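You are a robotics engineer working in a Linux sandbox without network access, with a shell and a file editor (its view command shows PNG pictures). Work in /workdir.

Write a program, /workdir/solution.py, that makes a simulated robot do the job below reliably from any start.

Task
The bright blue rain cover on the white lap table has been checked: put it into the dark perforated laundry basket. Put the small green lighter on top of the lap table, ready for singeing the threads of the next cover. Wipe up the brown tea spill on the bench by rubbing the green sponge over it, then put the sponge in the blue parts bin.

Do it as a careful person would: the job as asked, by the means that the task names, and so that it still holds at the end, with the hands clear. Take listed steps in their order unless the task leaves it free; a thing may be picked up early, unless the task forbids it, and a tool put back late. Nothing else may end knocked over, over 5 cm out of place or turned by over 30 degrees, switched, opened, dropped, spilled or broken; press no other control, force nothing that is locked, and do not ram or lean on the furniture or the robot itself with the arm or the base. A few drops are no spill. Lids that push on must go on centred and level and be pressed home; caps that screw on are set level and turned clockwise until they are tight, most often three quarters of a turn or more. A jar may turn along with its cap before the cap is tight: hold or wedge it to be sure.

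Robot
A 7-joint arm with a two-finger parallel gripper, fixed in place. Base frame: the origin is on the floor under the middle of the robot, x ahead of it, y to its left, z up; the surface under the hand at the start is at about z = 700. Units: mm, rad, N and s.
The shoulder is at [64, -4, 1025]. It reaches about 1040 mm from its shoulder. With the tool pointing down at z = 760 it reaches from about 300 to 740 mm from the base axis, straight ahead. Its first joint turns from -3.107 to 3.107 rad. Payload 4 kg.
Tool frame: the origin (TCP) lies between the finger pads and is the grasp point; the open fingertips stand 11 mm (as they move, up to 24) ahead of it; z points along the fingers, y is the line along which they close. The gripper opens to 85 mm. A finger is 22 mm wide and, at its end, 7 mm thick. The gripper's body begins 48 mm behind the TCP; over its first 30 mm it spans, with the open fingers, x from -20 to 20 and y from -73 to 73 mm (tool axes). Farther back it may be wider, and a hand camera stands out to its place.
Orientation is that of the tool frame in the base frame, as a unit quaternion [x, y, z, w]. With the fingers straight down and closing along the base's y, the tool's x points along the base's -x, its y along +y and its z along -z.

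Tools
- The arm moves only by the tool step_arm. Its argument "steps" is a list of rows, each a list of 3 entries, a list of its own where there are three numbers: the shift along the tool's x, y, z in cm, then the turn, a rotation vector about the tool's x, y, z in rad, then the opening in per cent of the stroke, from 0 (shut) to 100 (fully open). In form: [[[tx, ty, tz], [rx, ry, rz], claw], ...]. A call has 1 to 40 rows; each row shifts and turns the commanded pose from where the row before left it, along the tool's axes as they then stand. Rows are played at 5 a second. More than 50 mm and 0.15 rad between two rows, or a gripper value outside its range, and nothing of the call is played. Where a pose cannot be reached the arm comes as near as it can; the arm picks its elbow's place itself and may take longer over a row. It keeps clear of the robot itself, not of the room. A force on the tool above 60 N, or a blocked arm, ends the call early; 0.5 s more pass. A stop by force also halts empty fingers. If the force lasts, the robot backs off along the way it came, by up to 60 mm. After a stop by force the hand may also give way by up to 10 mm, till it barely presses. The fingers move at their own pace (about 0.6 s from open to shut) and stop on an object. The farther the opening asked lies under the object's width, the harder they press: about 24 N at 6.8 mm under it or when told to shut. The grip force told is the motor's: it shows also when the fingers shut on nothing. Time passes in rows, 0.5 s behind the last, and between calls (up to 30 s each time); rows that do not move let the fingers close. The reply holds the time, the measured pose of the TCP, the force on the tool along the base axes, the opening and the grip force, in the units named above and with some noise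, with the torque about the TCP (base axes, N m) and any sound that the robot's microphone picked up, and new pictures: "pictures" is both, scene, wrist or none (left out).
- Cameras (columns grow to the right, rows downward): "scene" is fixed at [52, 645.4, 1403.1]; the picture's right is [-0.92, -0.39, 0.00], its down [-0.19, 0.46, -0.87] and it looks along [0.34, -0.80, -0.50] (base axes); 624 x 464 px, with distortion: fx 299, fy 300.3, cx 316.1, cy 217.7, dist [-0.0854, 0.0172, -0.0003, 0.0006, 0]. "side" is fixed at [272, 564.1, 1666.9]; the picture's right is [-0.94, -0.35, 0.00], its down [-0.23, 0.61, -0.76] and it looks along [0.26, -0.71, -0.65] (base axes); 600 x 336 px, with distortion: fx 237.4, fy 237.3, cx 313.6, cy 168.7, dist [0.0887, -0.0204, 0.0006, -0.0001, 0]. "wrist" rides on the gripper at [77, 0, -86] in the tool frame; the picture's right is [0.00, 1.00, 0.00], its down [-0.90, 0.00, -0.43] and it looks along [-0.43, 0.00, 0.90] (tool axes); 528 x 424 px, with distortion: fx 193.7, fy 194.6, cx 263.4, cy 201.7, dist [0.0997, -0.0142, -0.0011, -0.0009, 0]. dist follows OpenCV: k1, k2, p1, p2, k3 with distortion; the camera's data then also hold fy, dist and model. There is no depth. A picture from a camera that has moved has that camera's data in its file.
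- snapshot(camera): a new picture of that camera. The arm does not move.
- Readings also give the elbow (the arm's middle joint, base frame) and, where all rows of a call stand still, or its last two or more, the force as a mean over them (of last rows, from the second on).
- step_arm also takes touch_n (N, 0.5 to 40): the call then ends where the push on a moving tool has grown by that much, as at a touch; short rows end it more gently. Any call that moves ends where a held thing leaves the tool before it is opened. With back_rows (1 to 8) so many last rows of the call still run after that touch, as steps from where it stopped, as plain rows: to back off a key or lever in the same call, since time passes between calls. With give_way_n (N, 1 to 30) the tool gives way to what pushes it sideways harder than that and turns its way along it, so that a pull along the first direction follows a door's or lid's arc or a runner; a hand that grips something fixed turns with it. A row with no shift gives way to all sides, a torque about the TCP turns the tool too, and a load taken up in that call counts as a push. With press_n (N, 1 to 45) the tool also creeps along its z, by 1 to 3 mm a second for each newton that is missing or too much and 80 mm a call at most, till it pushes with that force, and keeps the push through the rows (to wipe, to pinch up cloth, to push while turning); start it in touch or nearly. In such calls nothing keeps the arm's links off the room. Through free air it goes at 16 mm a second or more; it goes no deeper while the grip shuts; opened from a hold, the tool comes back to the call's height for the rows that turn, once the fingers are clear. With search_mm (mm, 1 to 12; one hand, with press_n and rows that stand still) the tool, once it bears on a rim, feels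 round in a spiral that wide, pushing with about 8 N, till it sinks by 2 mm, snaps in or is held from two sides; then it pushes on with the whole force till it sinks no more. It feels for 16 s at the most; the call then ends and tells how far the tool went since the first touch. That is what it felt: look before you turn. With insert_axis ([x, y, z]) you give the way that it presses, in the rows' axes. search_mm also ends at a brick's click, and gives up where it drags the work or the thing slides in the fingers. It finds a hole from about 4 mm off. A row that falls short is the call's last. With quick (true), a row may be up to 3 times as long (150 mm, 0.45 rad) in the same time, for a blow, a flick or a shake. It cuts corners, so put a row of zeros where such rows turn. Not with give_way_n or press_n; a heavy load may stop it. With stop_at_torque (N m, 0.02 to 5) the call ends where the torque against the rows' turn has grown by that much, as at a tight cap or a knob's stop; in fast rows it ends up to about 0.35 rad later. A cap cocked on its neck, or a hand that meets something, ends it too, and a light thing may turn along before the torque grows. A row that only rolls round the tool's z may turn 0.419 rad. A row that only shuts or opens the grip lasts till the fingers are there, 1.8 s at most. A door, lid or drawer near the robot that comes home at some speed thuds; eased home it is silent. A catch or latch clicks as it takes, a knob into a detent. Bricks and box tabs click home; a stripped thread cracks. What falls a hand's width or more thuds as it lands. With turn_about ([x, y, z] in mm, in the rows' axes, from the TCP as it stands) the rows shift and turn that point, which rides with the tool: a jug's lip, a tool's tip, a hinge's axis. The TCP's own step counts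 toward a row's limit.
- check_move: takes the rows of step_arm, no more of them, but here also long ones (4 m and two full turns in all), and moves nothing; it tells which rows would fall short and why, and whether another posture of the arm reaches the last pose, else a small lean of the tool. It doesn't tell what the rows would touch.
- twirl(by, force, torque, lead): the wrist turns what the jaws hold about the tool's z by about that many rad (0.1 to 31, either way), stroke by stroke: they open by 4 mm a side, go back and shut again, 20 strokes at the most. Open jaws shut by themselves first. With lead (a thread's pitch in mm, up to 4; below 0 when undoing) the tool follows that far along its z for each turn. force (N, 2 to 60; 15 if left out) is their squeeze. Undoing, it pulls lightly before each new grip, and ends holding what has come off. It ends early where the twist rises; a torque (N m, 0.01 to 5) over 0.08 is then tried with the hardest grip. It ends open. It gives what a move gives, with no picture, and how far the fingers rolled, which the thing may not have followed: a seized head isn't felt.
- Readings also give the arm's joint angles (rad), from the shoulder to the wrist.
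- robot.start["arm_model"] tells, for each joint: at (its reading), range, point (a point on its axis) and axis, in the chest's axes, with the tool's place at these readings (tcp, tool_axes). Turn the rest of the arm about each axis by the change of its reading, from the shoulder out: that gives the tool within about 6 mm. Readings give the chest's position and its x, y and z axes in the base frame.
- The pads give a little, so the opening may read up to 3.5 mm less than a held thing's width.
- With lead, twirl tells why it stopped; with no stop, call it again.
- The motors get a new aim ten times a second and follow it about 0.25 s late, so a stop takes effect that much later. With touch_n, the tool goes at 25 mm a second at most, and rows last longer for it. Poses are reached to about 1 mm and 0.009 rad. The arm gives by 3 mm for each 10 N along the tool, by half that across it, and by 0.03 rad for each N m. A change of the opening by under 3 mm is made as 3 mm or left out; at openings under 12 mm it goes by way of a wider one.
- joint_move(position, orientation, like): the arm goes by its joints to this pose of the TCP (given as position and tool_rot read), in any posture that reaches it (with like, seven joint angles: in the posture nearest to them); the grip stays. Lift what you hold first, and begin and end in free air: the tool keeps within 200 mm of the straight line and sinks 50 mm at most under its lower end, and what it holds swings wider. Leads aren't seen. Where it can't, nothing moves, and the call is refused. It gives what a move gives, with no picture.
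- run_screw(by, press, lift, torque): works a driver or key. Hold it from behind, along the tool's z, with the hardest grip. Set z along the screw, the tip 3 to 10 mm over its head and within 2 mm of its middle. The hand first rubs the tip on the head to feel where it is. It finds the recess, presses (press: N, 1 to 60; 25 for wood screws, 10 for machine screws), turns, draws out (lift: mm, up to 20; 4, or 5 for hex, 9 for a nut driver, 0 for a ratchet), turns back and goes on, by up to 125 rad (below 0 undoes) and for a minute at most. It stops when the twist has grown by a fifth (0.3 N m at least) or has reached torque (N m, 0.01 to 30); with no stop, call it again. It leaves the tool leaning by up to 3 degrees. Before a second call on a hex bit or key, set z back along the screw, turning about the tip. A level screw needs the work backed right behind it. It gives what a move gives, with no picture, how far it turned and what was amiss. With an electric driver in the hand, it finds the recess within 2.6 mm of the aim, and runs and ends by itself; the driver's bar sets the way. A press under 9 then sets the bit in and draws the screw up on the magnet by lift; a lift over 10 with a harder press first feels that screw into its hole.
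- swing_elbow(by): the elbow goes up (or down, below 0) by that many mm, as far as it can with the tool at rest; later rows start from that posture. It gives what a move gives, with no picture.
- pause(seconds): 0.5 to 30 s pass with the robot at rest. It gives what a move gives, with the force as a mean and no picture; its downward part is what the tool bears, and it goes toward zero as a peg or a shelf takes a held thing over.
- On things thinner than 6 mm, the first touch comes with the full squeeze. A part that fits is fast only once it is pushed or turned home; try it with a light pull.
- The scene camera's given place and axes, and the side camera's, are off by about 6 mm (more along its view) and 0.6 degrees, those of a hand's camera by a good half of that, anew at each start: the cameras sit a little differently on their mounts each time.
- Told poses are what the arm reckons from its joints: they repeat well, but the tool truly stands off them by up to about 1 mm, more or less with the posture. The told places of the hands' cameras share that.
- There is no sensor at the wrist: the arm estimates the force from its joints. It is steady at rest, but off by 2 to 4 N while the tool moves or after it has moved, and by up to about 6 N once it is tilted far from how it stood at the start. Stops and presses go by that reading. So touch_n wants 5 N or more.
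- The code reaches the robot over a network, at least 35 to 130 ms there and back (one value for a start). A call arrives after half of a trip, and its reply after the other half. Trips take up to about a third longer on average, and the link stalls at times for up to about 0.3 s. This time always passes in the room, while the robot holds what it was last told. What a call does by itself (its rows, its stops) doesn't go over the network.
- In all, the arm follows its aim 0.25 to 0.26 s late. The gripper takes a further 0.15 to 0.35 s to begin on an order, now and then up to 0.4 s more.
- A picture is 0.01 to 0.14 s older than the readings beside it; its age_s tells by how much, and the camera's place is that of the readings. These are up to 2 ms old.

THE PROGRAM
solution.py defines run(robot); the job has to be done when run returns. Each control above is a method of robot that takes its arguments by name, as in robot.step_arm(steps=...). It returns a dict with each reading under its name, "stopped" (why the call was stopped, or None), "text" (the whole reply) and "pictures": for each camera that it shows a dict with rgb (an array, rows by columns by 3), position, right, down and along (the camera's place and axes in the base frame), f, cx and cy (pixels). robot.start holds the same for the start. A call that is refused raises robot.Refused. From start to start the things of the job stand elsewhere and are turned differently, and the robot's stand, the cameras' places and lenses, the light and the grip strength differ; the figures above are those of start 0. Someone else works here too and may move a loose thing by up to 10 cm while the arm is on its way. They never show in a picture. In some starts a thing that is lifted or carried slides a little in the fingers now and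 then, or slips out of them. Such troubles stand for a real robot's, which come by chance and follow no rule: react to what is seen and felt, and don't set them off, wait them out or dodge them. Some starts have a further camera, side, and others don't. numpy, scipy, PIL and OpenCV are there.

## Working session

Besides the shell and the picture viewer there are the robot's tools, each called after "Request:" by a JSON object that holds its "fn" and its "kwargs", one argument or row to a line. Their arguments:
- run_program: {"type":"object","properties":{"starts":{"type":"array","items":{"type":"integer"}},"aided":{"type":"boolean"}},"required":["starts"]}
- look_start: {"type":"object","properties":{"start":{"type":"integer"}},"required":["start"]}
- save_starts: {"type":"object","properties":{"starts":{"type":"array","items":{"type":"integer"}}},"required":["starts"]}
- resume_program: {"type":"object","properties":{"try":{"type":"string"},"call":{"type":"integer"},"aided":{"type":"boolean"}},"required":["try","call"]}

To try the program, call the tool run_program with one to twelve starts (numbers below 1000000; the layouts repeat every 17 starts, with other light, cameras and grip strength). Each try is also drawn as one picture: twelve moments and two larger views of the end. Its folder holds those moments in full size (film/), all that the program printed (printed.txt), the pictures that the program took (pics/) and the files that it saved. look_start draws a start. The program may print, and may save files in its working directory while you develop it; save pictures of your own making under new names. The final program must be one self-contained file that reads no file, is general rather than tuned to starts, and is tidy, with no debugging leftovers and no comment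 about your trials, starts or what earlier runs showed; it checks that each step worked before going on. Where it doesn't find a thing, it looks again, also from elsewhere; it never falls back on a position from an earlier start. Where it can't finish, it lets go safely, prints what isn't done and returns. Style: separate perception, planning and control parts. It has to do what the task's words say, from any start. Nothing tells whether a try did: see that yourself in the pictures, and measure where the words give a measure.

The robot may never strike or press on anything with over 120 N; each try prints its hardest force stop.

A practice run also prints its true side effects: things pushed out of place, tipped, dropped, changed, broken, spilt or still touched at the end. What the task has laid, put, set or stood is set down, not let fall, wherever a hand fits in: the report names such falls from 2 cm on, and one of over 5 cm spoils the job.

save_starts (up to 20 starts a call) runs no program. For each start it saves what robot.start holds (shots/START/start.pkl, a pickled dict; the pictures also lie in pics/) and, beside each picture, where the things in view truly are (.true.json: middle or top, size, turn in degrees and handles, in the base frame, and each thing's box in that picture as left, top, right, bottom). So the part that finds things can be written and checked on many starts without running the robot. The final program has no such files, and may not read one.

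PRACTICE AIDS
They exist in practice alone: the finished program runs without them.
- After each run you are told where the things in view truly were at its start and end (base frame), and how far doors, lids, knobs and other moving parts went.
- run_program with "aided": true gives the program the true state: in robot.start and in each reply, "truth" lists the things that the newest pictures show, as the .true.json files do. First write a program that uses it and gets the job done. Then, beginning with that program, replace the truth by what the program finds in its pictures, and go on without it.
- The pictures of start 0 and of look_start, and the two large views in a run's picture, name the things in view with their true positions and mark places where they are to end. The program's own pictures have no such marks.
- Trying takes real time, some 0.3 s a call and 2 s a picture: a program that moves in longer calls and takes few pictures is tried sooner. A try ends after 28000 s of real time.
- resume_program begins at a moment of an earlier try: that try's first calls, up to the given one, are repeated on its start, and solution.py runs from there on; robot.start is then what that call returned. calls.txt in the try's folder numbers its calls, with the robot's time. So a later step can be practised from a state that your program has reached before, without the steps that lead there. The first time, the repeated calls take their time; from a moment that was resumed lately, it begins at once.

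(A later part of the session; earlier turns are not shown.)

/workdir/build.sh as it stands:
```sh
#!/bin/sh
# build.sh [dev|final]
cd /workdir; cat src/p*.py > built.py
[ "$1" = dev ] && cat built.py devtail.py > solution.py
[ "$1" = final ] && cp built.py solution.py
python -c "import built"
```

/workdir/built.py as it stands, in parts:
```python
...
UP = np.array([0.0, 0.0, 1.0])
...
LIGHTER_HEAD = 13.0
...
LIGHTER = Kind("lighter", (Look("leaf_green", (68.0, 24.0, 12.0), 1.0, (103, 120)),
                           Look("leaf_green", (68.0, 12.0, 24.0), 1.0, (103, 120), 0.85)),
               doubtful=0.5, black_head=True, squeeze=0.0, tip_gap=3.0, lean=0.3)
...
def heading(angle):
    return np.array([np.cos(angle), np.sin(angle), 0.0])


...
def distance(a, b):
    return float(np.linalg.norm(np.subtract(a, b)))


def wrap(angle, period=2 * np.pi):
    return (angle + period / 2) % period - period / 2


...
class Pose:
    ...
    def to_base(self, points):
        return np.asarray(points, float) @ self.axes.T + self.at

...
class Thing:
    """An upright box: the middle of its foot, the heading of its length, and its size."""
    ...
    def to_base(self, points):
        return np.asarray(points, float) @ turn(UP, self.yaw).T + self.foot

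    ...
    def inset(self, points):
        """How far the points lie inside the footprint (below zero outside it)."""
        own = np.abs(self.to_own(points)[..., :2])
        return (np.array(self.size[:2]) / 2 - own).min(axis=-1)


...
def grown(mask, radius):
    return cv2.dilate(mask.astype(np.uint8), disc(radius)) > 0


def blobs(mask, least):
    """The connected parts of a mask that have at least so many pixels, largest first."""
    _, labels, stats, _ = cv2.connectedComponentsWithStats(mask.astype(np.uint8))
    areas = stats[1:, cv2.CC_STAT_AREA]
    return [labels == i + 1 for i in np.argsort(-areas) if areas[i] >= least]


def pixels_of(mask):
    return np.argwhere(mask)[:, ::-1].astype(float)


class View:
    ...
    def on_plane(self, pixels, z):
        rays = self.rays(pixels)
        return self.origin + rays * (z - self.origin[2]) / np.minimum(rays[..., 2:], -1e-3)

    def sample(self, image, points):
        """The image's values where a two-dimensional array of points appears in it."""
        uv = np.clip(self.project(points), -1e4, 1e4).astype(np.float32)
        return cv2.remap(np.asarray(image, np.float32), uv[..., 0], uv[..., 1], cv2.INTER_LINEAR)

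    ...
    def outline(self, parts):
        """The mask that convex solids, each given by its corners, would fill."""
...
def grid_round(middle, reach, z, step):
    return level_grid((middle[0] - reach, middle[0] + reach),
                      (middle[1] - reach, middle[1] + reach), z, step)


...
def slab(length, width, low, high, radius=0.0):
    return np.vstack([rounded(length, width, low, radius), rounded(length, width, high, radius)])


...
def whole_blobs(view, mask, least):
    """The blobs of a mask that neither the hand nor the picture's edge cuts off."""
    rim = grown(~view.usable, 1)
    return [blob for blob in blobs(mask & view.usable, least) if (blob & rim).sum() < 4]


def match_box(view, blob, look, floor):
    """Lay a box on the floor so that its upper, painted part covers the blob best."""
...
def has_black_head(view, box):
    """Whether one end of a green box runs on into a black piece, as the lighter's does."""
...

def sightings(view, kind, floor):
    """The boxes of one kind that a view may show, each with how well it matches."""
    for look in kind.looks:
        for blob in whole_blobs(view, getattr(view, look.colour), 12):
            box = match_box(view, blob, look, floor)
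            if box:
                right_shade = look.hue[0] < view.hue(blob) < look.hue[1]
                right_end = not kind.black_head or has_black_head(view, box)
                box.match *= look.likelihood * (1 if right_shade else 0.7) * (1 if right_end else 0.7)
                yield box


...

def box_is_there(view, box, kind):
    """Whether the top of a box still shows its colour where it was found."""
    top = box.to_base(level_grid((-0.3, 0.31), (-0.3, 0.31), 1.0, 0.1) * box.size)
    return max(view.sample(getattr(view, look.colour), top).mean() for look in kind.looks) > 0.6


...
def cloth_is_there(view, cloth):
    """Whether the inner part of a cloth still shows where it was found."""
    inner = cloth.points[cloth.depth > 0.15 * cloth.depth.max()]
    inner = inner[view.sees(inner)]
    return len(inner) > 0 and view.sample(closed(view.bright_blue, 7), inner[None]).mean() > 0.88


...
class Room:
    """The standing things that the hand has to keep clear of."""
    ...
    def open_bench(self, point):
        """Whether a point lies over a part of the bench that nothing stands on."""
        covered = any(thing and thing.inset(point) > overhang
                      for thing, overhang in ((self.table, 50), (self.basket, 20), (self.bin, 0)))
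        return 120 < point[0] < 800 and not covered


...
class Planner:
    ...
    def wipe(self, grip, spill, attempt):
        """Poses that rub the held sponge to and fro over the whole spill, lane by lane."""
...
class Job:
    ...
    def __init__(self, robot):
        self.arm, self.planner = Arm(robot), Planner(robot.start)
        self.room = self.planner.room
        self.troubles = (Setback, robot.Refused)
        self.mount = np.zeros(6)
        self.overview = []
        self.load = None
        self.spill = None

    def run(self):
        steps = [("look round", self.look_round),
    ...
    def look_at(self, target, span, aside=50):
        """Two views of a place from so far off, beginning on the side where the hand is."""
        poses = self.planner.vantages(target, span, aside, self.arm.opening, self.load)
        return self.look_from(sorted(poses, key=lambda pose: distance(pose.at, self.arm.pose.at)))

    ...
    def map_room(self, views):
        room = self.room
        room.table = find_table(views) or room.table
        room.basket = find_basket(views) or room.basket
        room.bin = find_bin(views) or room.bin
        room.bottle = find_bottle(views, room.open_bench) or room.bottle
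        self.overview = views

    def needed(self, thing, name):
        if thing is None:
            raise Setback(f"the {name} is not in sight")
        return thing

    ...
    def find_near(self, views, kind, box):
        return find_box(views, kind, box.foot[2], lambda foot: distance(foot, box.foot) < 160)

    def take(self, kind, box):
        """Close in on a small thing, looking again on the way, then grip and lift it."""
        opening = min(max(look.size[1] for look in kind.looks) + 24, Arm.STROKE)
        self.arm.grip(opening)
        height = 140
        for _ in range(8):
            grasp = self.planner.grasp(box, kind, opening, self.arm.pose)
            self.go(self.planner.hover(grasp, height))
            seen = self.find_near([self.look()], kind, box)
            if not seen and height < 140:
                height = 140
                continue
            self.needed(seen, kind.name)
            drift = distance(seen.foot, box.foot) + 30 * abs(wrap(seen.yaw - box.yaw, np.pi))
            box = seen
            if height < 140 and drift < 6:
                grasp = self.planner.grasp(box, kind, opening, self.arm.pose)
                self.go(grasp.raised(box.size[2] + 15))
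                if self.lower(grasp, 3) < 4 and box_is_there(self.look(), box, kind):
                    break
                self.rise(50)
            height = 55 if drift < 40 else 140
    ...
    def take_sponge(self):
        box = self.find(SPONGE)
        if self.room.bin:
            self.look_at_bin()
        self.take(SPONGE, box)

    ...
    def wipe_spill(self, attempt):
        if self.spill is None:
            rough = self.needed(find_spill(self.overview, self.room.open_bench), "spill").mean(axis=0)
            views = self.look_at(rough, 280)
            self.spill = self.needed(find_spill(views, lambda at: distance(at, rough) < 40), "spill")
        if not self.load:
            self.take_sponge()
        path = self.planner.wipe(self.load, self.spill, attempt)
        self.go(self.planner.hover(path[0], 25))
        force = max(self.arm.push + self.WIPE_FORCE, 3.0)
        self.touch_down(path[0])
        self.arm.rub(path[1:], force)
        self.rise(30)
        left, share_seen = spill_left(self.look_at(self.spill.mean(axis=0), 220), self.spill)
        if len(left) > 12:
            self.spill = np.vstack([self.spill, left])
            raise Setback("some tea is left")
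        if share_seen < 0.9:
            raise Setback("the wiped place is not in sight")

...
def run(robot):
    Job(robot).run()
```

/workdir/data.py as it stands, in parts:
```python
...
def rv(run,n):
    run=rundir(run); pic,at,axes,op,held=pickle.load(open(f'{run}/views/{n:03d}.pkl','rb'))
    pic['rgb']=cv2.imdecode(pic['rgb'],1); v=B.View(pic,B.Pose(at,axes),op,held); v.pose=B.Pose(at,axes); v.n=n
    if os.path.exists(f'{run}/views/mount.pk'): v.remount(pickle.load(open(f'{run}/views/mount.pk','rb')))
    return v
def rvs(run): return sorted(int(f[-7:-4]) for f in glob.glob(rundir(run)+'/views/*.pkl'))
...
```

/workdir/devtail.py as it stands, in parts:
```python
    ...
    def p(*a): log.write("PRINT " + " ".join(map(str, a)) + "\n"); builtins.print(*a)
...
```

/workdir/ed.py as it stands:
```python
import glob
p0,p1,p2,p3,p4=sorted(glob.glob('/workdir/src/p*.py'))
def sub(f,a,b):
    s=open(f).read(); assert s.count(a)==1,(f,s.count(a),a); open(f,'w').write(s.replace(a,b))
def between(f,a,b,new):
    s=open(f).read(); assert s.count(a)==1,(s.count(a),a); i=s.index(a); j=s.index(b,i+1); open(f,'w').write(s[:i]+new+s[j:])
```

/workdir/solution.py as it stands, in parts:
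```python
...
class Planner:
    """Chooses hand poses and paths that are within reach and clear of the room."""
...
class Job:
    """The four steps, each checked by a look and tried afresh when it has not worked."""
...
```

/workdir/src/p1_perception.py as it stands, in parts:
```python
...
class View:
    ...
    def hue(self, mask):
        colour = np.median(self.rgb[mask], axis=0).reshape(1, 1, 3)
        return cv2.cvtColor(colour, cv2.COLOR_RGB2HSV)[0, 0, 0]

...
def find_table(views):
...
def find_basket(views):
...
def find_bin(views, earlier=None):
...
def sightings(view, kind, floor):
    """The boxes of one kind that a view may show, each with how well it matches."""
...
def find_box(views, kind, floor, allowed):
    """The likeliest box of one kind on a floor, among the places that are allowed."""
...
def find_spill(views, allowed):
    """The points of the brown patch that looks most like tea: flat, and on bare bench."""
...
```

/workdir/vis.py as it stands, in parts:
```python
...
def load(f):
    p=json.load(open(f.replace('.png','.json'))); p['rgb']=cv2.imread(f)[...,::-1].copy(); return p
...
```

View /workdir/v/a.png

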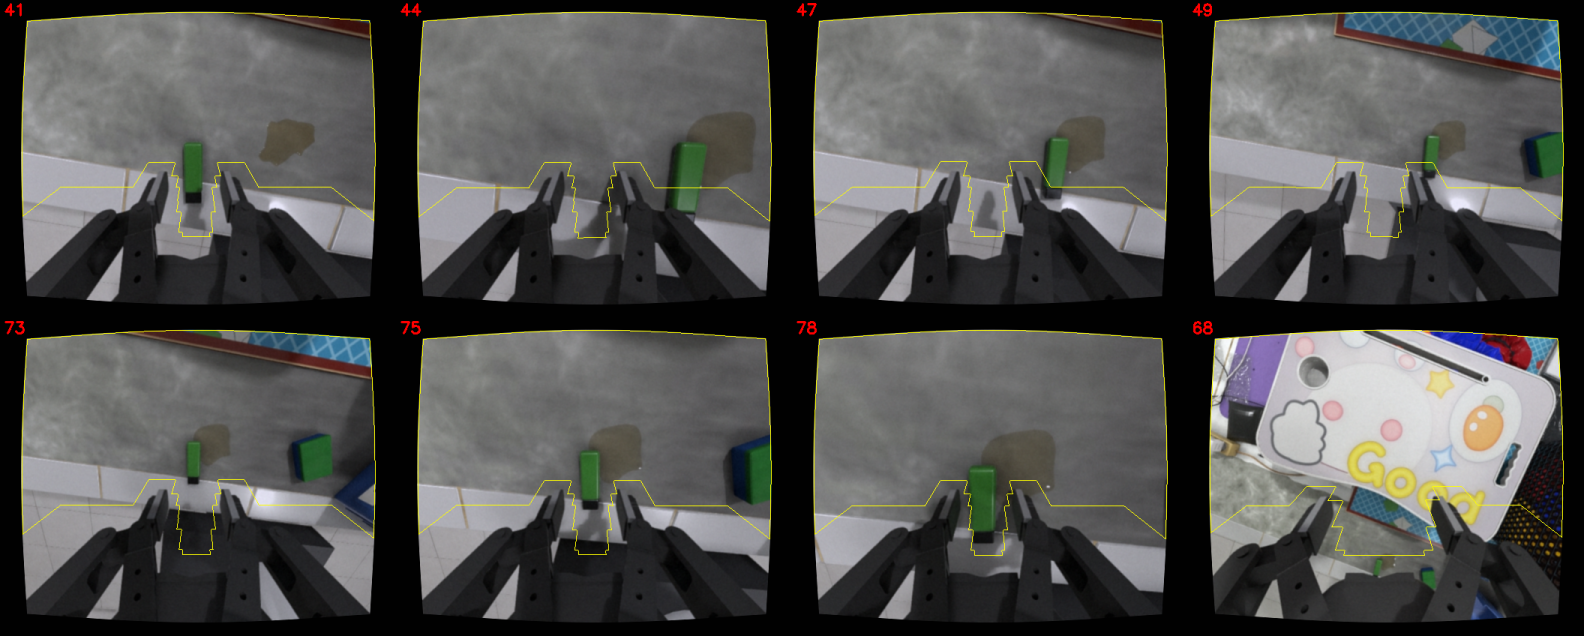

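```bash
cd /workdir && cat > t19.py <<'E'
from data import *
from built import *
import sys, time
def match_by_head(view, blob, look, floor):
    length, width, height = look.size
    grid = grid_round(view.on_plane(pixels_of(blob).mean(axis=0), floor), 110, floor + height, 2)
    brightness = view.rgb.max(axis=2)
    green = view.sample(blob, grid)
    black = view.sample(view.usable * np.clip(3 - 4 * brightness / np.median(brightness[blob]), 0, 1), grid)
    if (black*grown(green>0.5,6)).sum()*4 < 60: return None
    cells = grid_round((0, 0), 61, 0, 2)+[1,1,0]
    def share(image, part):
        return cv2.filter2D(image, -1, part.astype(np.float32) / part.sum(), borderType=cv2.BORDER_CONSTANT)
    boxes=[]
    for yaw in np.arange(0, 2 * np.pi, np.pi / 36):
        body = Thing(np.zeros(3), yaw, look.size).inset(cells)
        head = Thing((length + LIGHTER_HEAD) / 2 * heading(yaw), yaw, (LIGHTER_HEAD, width)).inset(cells)
        parts=[share(green, body > 0), share(black, head > 2), share(black, (-12 < head) & (head < -6) & (body<0)), share(green, (-8 < body) & (body < -2))]
        score = parts[0]**2 * np.sqrt(np.maximum(parts[1]-parts[2],0)) * (1 - 0.4 * parts[3])
        i = np.unravel_index(score.argmax(), score.shape)
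        b=Thing(grid[i] - height * UP, yaw, look.size, float(score[i])); b.parts=np.round([p[i] for p in parts],2)
        boxes.append(b)
    return max(boxes, key=lambda box: box.match)
if __name__=='__main__':
    L=np.array([525,218,700.])
    for n in rvs(60):
        if n<84 or n>156: continue
        v=rv(60,n); t=time.time()
        for look in LIGHTER.looks[:1]:
            for blob in blobs(v.leaf_green&v.usable,12):
                b=match_by_head(v,blob,look,700)
                if b and (b.match>0.3 or distance(b.foot,L)<40) and 120<b.foot[0]<800: print(n,(b.foot-L)[:2].round(),round(np.degrees(b.yaw)),round(b.match,2),b.parts, 'TRUE' if distance(b.foot,L)<40 else '')
    print(time.time()-t)
E
python t19.py
```

```text
86 [11.  2.] 195 0.74 [0.98 0.97 0.   0.52] TRUE
86 [-192. -252.] 165 0.58 [0.94 0.96 0.22 0.6 ] 
88 [12.  1.] 195 0.74 [ 0.96  0.95 -0.    0.44] TRUE
88 [-198. -239.] 25 0.43 [0.99 0.35 0.04 0.53] 
90 [-191. -255.] 205 0.67 [0.99 1.   0.28 0.49] 
90 [ 17. -21.] 170 0.25 [0.67 0.33 0.   0.06] TRUE
96 [  9. -13.] 180 0.0 [ 0.08  0.58 -0.   -0.  ] TRUE
98 [11.  2.] 195 0.67 [0.95 0.87 0.   0.49] TRUE
100 [9. 2.] 195 0.65 [0.93 0.81 0.   0.43] TRUE
102 [9. 1.] 195 0.22 [0.49 0.85 0.01 0.  ] TRUE
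105 [12.  3.] 195 0.7 [ 0.95  0.9  -0.    0.48] TRUE
105 [-190. -250.] 165 0.59 [0.94 0.92 0.2  0.56] 
107 [12.  0.] 195 0.75 [ 0.97  0.96 -0.    0.43] TRUE
107 [-201. -241.] 215 0.56 [1.   0.57 0.03 0.6 ] 
109 [-191. -252.] 200 0.63 [0.98 0.98 0.29 0.54] 
115 [12.  3.] 195 0.71 [0.96 0.9  0.   0.47] TRUE
117 [11.  3.] 195 0.7 [0.96 0.9  0.   0.49] TRUE
119 [9. 1.] 195 0.66 [0.94 0.79 0.   0.38] TRUE
121 [8. 2.] 195 0.2 [0.46 0.85 0.   0.  ] TRUE
124 [11.  3.] 195 0.72 [0.96 0.96 0.   0.5 ] TRUE
124 [-192. -251.] 165 0.57 [0.93 0.98 0.24 0.56] 
126 [12.  1.] 195 0.74 [ 0.96  0.94 -0.    0.44] TRUE
126 [-203. -256.] 75 0.46 [0.95 0.5  0.06 0.54] 
128 [-189. -255.] 210 0.67 [0.99 0.99 0.3  0.45] 
128 [ 15. -21.] 170 0.25 [ 0.7   0.29 -0.    0.08] TRUE
136 [10.  3.] 195 0.68 [0.94 0.88 0.   0.46] TRUE
138 [10.  2.] 195 0.63 [0.93 0.79 0.   0.44] TRUE
140 [8. 1.] 195 0.22 [0.5  0.76 0.   0.  ] TRUE
143 [12.  2.] 195 0.69 [0.96 0.87 0.   0.49] TRUE
143 [-200. -256.] 75 0.58 [0.94 0.98 0.24 0.59] 
145 [13.  0.] 195 0.75 [0.96 0.94 0.   0.42] TRUE
145 [-203. -239.] 210 0.56 [0.99 0.54 0.05 0.47] 
147 [-191. -252.] 200 0.62 [0.98 0.96 0.29 0.53] 
153 [12.  3.] 195 0.7 [0.96 0.88 0.   0.46] TRUE
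155 [11.  3.] 195 0.67 [0.96 0.84 0.   0.5 ] TRUE
0.6513814926147461
```

```bash
cd /workdir && python - <<'E'
s=open('t19.py').read()
s=s.replace("black = view.sample(view.usable * np.clip(","black = view.sample((view.usable & (view.rgb.min(axis=2) > 0.45 * brightness)) * np.clip(")
open('t19.py','w').write(s)
E
cat > t20.py <<'E'
from t19 import *
from multiprocessing import Pool
cv2.setNumThreads(1)
def one(run):
    out=[]; ns=rvs(run)
    vs=[rv(run,n) for n in ns[:7]]
    table=find_table(vs); room=Room(table,find_basket(vs),find_bin(vs))
    L=find_box(vs,LIGHTER,700,room.open_bench)
    for n in ns:
        v=rv(run,n)
        plain=[b for b in sightings(v,LIGHTER,700) if b.match>0.6]
        for look in LIGHTER.looks:
            for blob in blobs(v.leaf_green&v.usable,12):
                p=v.on_plane(pixels_of(blob).mean(0),700)
                if not room.open_bench(p) or abs(p[1])>900: continue
                b=match_by_head(v,blob,look,700)
                if not b: continue
                b.match*=look.likelihood*(1 if 103<v.hue(blob)<120 else 0.7)
                near=[c for c in plain if distance(c.foot,b.foot)<25]
                if near: 
                    c=max(near,key=lambda c:c.match)
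                    out.append(('T',run[-2:],n,look.size[1],b.match,distance(b.foot,c.foot),abs(np.degrees(wrap(b.yaw-c.yaw,np.pi))),c.match))
                elif b.match>0.35 and distance(b.foot,L.foot)>30: out.append(('F',run[-2:],n,look.size[1],round(b.match,2),b.foot[:2].round(),b.parts))
    return out
if __name__=='__main__':
    runs=[r for r in sorted(glob.glob('runs/01[012]_start*')) if not r.endswith('60')]
    R=sum(Pool(os.cpu_count()).map(one,runs),[])
    for w in (24,12):
        T=np.array([r[4:] for r in R if r[0]=='T' and r[3]==w]); print(w,len(T),np.percentile(T,[5,50,95],axis=0).round(2))
    for r in sorted([r for r in R if r[0]=='F'],key=lambda r:-r[4])[:30]: print(r)
E
nproc; time python t20.py
```

```text
2
24 156 [[0.74 0.33 0.21 0.7 ]
 [0.83 1.37 1.61 0.84]
 [0.93 5.26 4.21 0.9 ]]
12 153 [[ 0.56  0.84  0.25  0.71]
 [ 0.64  4.17  2.68  0.84]
 [ 0.69 16.98  5.81  0.9 ]]
('F', '44', 60, 24.0, 0.54, array([333., -39.]), array([1.  , 0.98, 0.14, 0.38], dtype=float32))
('F', '37', 60, 24.0, 0.53, array([ 332., -339.]), array([0.99, 0.98, 0.18, 0.36], dtype=float32))
('F', '45', 56, 12.0, 0.53, array([467.,  72.]), array([0.89, 0.77, 0.02, 0.24], dtype=float32))
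('F', '51', 60, 24.0, 0.53, array([ 333., -338.]), array([0.99, 0.97, 0.16, 0.37], dtype=float32))
('F', '52', 72, 24.0, 0.53, array([373.,  -2.]), array([0.99, 0.99, 0.08, 0.46], dtype=float32))
('F', '36', 61, 24.0, 0.52, array([ 333., -237.]), array([1.  , 0.96, 0.15, 0.42], dtype=float32))
('F', '36', 63, 24.0, 0.52, array([ 334., -238.]), array([0.98, 0.98, 0.08, 0.44], dtype=float32))
('F', '39', 6, 24.0, 0.51, array([ 318., -217.]), array([1.  , 0.99, 0.16, 0.5 ], dtype=float32))
('F', '39', 61, 24.0, 0.51, array([ 319., -214.]), array([0.98, 1.  , 0.14, 0.48], dtype=float32))
('F', '40', 60, 24.0, 0.51, array([ 324., -219.]), array([1.  , 0.95, 0.11, 0.49], dtype=float32))
('F', '40', 70, 24.0, 0.51, array([ 328., -249.]), array([1.  , 0.96, 0.14, 0.5 ], dtype=float32))
('F', '43', 92, 24.0, 0.51, array([324., -16.]), array([1.  , 0.95, 0.13, 0.48], dtype=float32))
('F', '49', 60, 24.0, 0.51, array([336.,  11.]), array([0.99, 1.  , 0.18, 0.47], dtype=float32))
('F', '52', 62, 24.0, 0.51, array([373.,  30.]), array([1.  , 0.93, 0.13, 0.47], dtype=float32))
('F', '53', 62, 24.0, 0.51, array([ 336., -235.]), array([0.96, 0.97, 0.07, 0.41], dtype=float32))
('F', '56', 61, 24.0, 0.51, array([ 320., -217.]), array([0.99, 1.  , 0.15, 0.47], dtype=float32))
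('F', '57', 70, 24.0, 0.51, array([ 325., -250.]), array([1.  , 0.92, 0.1 , 0.46], dtype=float32))
('F', '59', 60, 24.0, 0.51, array([ 324., -115.]), array([1.  , 0.95, 0.15, 0.48], dtype=float32))
('F', '66', 60, 24.0, 0.51, array([324.,  33.]), array([1.  , 0.95, 0.14, 0.49], dtype=float32))
('F', '69', 70, 24.0, 0.51, array([376.,   1.]), array([0.99, 0.91, 0.09, 0.45], dtype=float32))
('F', '42', 61, 24.0, 0.5, array([ 325., -115.]), array([1.  , 0.95, 0.14, 0.48], dtype=float32))
('F', '42', 71, 24.0, 0.5, array([ 326., -149.]), array([1.  , 0.92, 0.11, 0.52], dtype=float32))
('F', '44', 6, 24.0, 0.5, array([333., -37.]), array([0.99, 0.99, 0.21, 0.45], dtype=float32))
('F', '48', 60, 24.0, 0.5, array([ 322., -219.]), array([0.99, 0.93, 0.1 , 0.51], dtype=float32))
('F', '50', 76, 24.0, 0.5, array([ 382., -189.]), array([0.99, 0.96, 0.15, 0.45], dtype=float32))
('F', '54', 74, 24.0, 0.5, array([ 334., -336.]), array([0.99, 0.96, 0.18, 0.45], dtype=float32))
('F', '56', 6, 24.0, 0.5, array([ 320., -216.]), array([1.  , 0.99, 0.16, 0.51], dtype=float32))
('F', '59', 70, 24.0, 0.5, array([ 320., -149.]), array([0.98, 0.98, 0.16, 0.46], dtype=float32))
('F', '61', 6, 24.0, 0.5, array([329., -35.]), array([0.99, 1.  , 0.17, 0.49], dtype=float32))
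('F', '61', 74, 24.0, 0.5, array([331., -38.]), array([1.  , 0.93, 0.16, 0.46], dtype=float32))
real	5m0.528s
user	9m6.265s
sys	0m5.171s
```

```bash
cd /workdir && python - <<'E'
from ed import *
between(p1,"def sightings(view, kind, floor):","def box_is_there(",'''def match_by_head(view, blob, look, floor):
    """Lay a box in a blob that it shares with other green, so that it ends in a black head."""
    length, width, height = look.size
    grid = grid_round(view.on_plane(pixels_of(blob).mean(axis=0), floor), 110, floor + height, 2)
    brightness = view.rgb.max(axis=2)
    colourless = view.usable & (view.rgb.min(axis=2) > 0.45 * brightness)
    blackness = colourless * np.clip(3 - 4 * brightness / np.median(brightness[blob]), 0, 1)
    green, black = view.sample(blob, grid), view.sample(blackness, grid)
    if black[grown(green > 0.5, 6)].sum() < 15:
        return None
    cells = grid_round((1, 1), 61, 0, 2)

    def share(image, part):
        return cv2.filter2D(image, -1, part.astype(np.float32) / part.sum(), borderType=cv2.BORDER_CONSTANT)

    def best_at(yaw):
        body = Thing(np.zeros(3), yaw, look.size).inset(cells)
        head = Thing((length + LIGHTER_HEAD) / 2 * heading(yaw), yaw, (LIGHTER_HEAD, width)).inset(cells)
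        contrast = share(black, head > 2) - share(black, (abs(head + 9) < 3) & (body < 0))
        score = (share(green, body > 0) ** 2 * np.sqrt(np.maximum(contrast, 0))
                 * (1 - 0.4 * share(green, abs(body + 5) < 3)))
        index = np.unravel_index(score.argmax(), score.shape)
        return Thing(grid[index] - height * UP, yaw, look.size, float(score[index]))

    box = max(map(best_at, np.arange(0, 2 * np.pi, np.pi / 36)), key=lambda box: box.match)
    painted = blob & (view.outline([box.to_base(slab(length, width, 0, height))]) > 0)
    return box if painted.any() and look.hue[0] < view.hue(painted) < look.hue[1] else None


def sightings(view, kind, floor):
    """The boxes of one kind that a view may show, each with how well it matches."""
    for look in kind.looks:
        for blob in whole_blobs(view, getattr(view, look.colour), 12):
            box = match_box(view, blob, look, floor)
            if box:
                right_shade = look.hue[0] < view.hue(blob) < look.hue[1]
                right_end = not kind.black_head or has_black_head(view, box)
                box.match *= look.likelihood * (1 if right_shade else 0.7) * (1 if right_end else 0.7)
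                yield box


def sightings_by_head(view, look, floor, allowed):
    boxes = [match_by_head(view, blob, look, floor) for blob in blobs(getattr(view, look.colour) & view.usable, 30)
             if allowed(view.on_plane(pixels_of(blob).mean(axis=0), floor))]
    return [box for box in boxes if box]


def find_box(views, kind, floor, allowed):
    """The likeliest box of one kind on a floor, among the places that are allowed."""
    seen = [[box for box in sightings(view, kind, floor) if allowed(box.foot)] for view in views]
    if kind.black_head and all(box.match < 0.7 for box in itertools.chain(*seen)):
        seen = [boxes + sightings_by_head(view, kind.looks[0], floor, allowed) for view, boxes in zip(views, seen)]

    def support(box):
        same = [[other.match for other in boxes if distance(other.foot, box.foot) < 25] for boxes in seen]
        return sum(max(matches + [kind.doubtful]) - kind.doubtful for matches in same) + 0.1 * box.match

    best = max(itertools.chain(*seen), key=support, default=None)
    return best if best and best.match > kind.doubtful and support(best) > 0.1 else None


''')
sub(p1,"inner[None]).mean() > 0.88","inner[None]).mean() > 0.82")
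sub(p4,'''            if not seen and height < 140:
                height = 140
                continue
            self.needed(seen, kind.name)
''','''            if not seen:
                box, height = self.needed(self.find_near(self.look_at(box.foot, 320), kind, box), kind.name), 140
                continue
''')
E
./build.sh dev; cat > t21.py <<'E'
from data import *
from built import *
import time
for ns in ([86,88,90,92,94,96,98],[105,107,109,111,113,115,117]):
    vs=[rv(60,n) for n in ns]; room=Room(find_table(vs),find_basket(vs),find_bin(vs)); t=time.time()
    print(find_box(vs,LIGHTER,700,room.open_bench),time.time()-t)
# lighter absent from the bench: views after it has been laid
for s in (53,55,57,58):
    vs=[rv(s,n) for n in rvs(s)[:7]]; room=Room(find_table(vs),find_basket(vs),find_bin(vs)); L=find_box(vs,LIGHTER,700,room.open_bench)
    print(s,find_box(vs,LIGHTER,700,lambda p:room.open_bench(p) and distance(p,L.foot)>60))
E
python t21.py; grep -n "^8[01]\b" runs/012_start60/calls.txt | cut -c1-150; head -3 runs/012_start60/calls.txt | cut -c1-200
```

```text
Thing(foot=array([536.06367718, 219.65677225, 700.        ]), yaw=np.float64(3.4033920413889427), size=(68.0, 24.0, 12.0), match=0.7344306707382202) 4.300318956375122
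Thing(foot=array([537.18733884, 218.14319926, 700.        ]), yaw=np.float64(3.4033920413889427), size=(68.0, 24.0, 12.0), match=0.7413634657859802) 3.5618388652801514
53 None
55 None
57 None
58 None
80:80 141.3 s step_arm
81:81 145.9 s step_arm
1 11.8 s joint_move
2 11.8 s snapshot
3 15.5 s joint_move
```

```bash
cd /workdir && python - <<'E'
import pickle, glob, numpy as np
f=sorted(glob.glob('shots/*/start.pkl'))[0]; d=pickle.load(open(f,'rb'))
keep={k:d[k] for k in ('arm_model','chest axes','chest position','position','tool_rot')}
keep['pictures']={'wrist':{'position':list(map(float,d['pictures']['wrist']['position']))}}
open('resume_tail.py','w').write(f'''
_START = {keep!r}
_START["pictures"]["wrist"]["position"] = np.array(_START["pictures"]["wrist"]["position"])
_pinit = Planner.__init__
Planner.__init__ = lambda s, start: _pinit(s, _START)
Job.stow_cover = lambda s, attempt: None
''')
E
cat resume_tail.py | cut -c1-300; cat solution.py resume_tail.py > s.tmp && mv s.tmp solution.py; python -c "import solution"
```

```text
_START = {'arm_model': {'at': [0.80198, 0.0925, 1.22208, 1.12347, -0.09547, 1.98392, -2.76076], 'range': [[-3.05433, 3.05433], [-2.19911, 2.19911], [-3.05433, 3.05433], [0.03491, 2.53073], [-3.05433, 3.05433], [-2.04204, 2.04204], [-3.05433, 3.05433]], 'point': [[60.0, 0.0, -128.4], [63.9, -3.7, 0.0
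_START["pictures"]["wrist"]["position"] = np.array(_START["pictures"]["wrist"]["position"])
_pinit = Planner.__init__
Planner.__init__ = lambda s, start: _pinit(s, _START)
Job.stow_cover = lambda s, attempt: None
```

Request:
{"fn": "resume_program", "kwargs": {
  "try": "runs/012_start60",
  "call": 81
}}

```text
start 60: the program ran to its end; ended at 278 s after 75 calls; force stops 0; side effects: none; picture: runs/013_start60/film.png
truly, at the start (base frame, mm): bright blue rain cover middle [844.0, 383.0, 960.0], its own corners (two of the hem, then the upper outer ends) [[759.0, 470.0, 967.0], [753.0, 332.0, 959.0], [904.0, 230.0, 971.0], [949.0, 497.0, 959.0]], the middle of its top edge [933.0, 367.0, 953.0], 90% lying open; laundry basket middle [770.0, -315.0, 874.0], turned -90.0 degrees; thread lighter middle [266.0, 266.0, 706.0], turned 10.0 degrees; lap table top top [780.0, 280.0, 950.0], turned -90.0 degrees; scouring sponge middle [330.0, -30.0, 713.0]; parts bin middle [272.0, -251.0, 762.0], turned 154.0 degrees; bottle cap middle [508.0, -108.0, 891.0], turned 110.0 degrees
truly, at the end (base frame, mm): bright blue rain cover middle [763.0, -330.0, 784.0], its own corners (two of the hem, then the upper outer ends) [[750.0, -264.0, 761.0], [711.0, -377.0, 811.0], [729.0, -312.0, 759.0], [810.0, -361.0, 755.0]], the middle of its top edge [748.0, -378.0, 777.0], 32% lying open; laundry basket middle [770.0, -315.0, 874.0], turned -90.0 degrees; thread lighter middle [791.0, 295.0, 956.0], turned 23.0 degrees; lap table top top [780.0, 280.0, 950.0], turned -90.0 degrees; scouring sponge middle [290.0, -260.0, 717.0]; parts bin middle [272.0, -251.0, 762.0], turned 154.0 degrees; bottle cap middle [508.0, -108.0, 891.0],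 turned 110.0 degrees; water bottle middle [508.0, -108.0, 799.0], turned 110.0 degrees
truly, parts that move: left folding leg turns from 0 (shut) to 96 (open) degrees: -0 at the start, -0 to 0.1 on the way, 0.1 at the end; right folding leg turns from 0 (shut) to 96 (open) degrees: -0 at the start, -0 to -0 on the way, -0 at the end
The job is done.
```

```bash
cd /workdir && python - <<'E'
from ed import *
sub(p4,'''        self.spill = None

    def run''','''        self.spill_place = None
        self.spill = None

    def run''')
sub(p4,'''        self.overview = views

    def needed''','''        spill = find_spill(views, room.open_bench)
        self.spill_place = self.spill_place if spill is None else spill.mean(axis=0)
        self.overview = views

    def needed''')
between(p4,'''        if self.spill is None:
            rough =''','''        path = self.planner.wipe(''','''        place = self.needed(self.spill_place, "spill")
        if not self.load:
            self.take_sponge()
        if self.spill is None:
            views = self.look_at(place, 280)
            self.spill = self.needed(find_spill(views, lambda at: distance(at, place) < 40), "spill")
''')
E
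./build.sh dev; cat summ.py
```

```text
import pickle, json, glob, numpy as np
for s in range(17):
    d=pickle.load(open(f'shots/{s}/start.pkl','rb'))
    print('==',s,'pos',d['position'],d['tool_rot'],'chest',d['chest position'], list(d['pictures']), 'q',d['joint angles'])
    for c,p in d['pictures'].items(): print('   ',c,p['position'],p['along'],p['rgb'].shape,p['f'],p['dist'])
    seen={}
    for f in glob.glob(f'shots/{s}/pics/*.true.json'):
        for t in json.load(open(f))['things']: seen[t['name']]=t
    for n,t in seen.items():
        print('     ',n,{k:v for k,v in t.items() if k not in('name','box','own_corners')})
```

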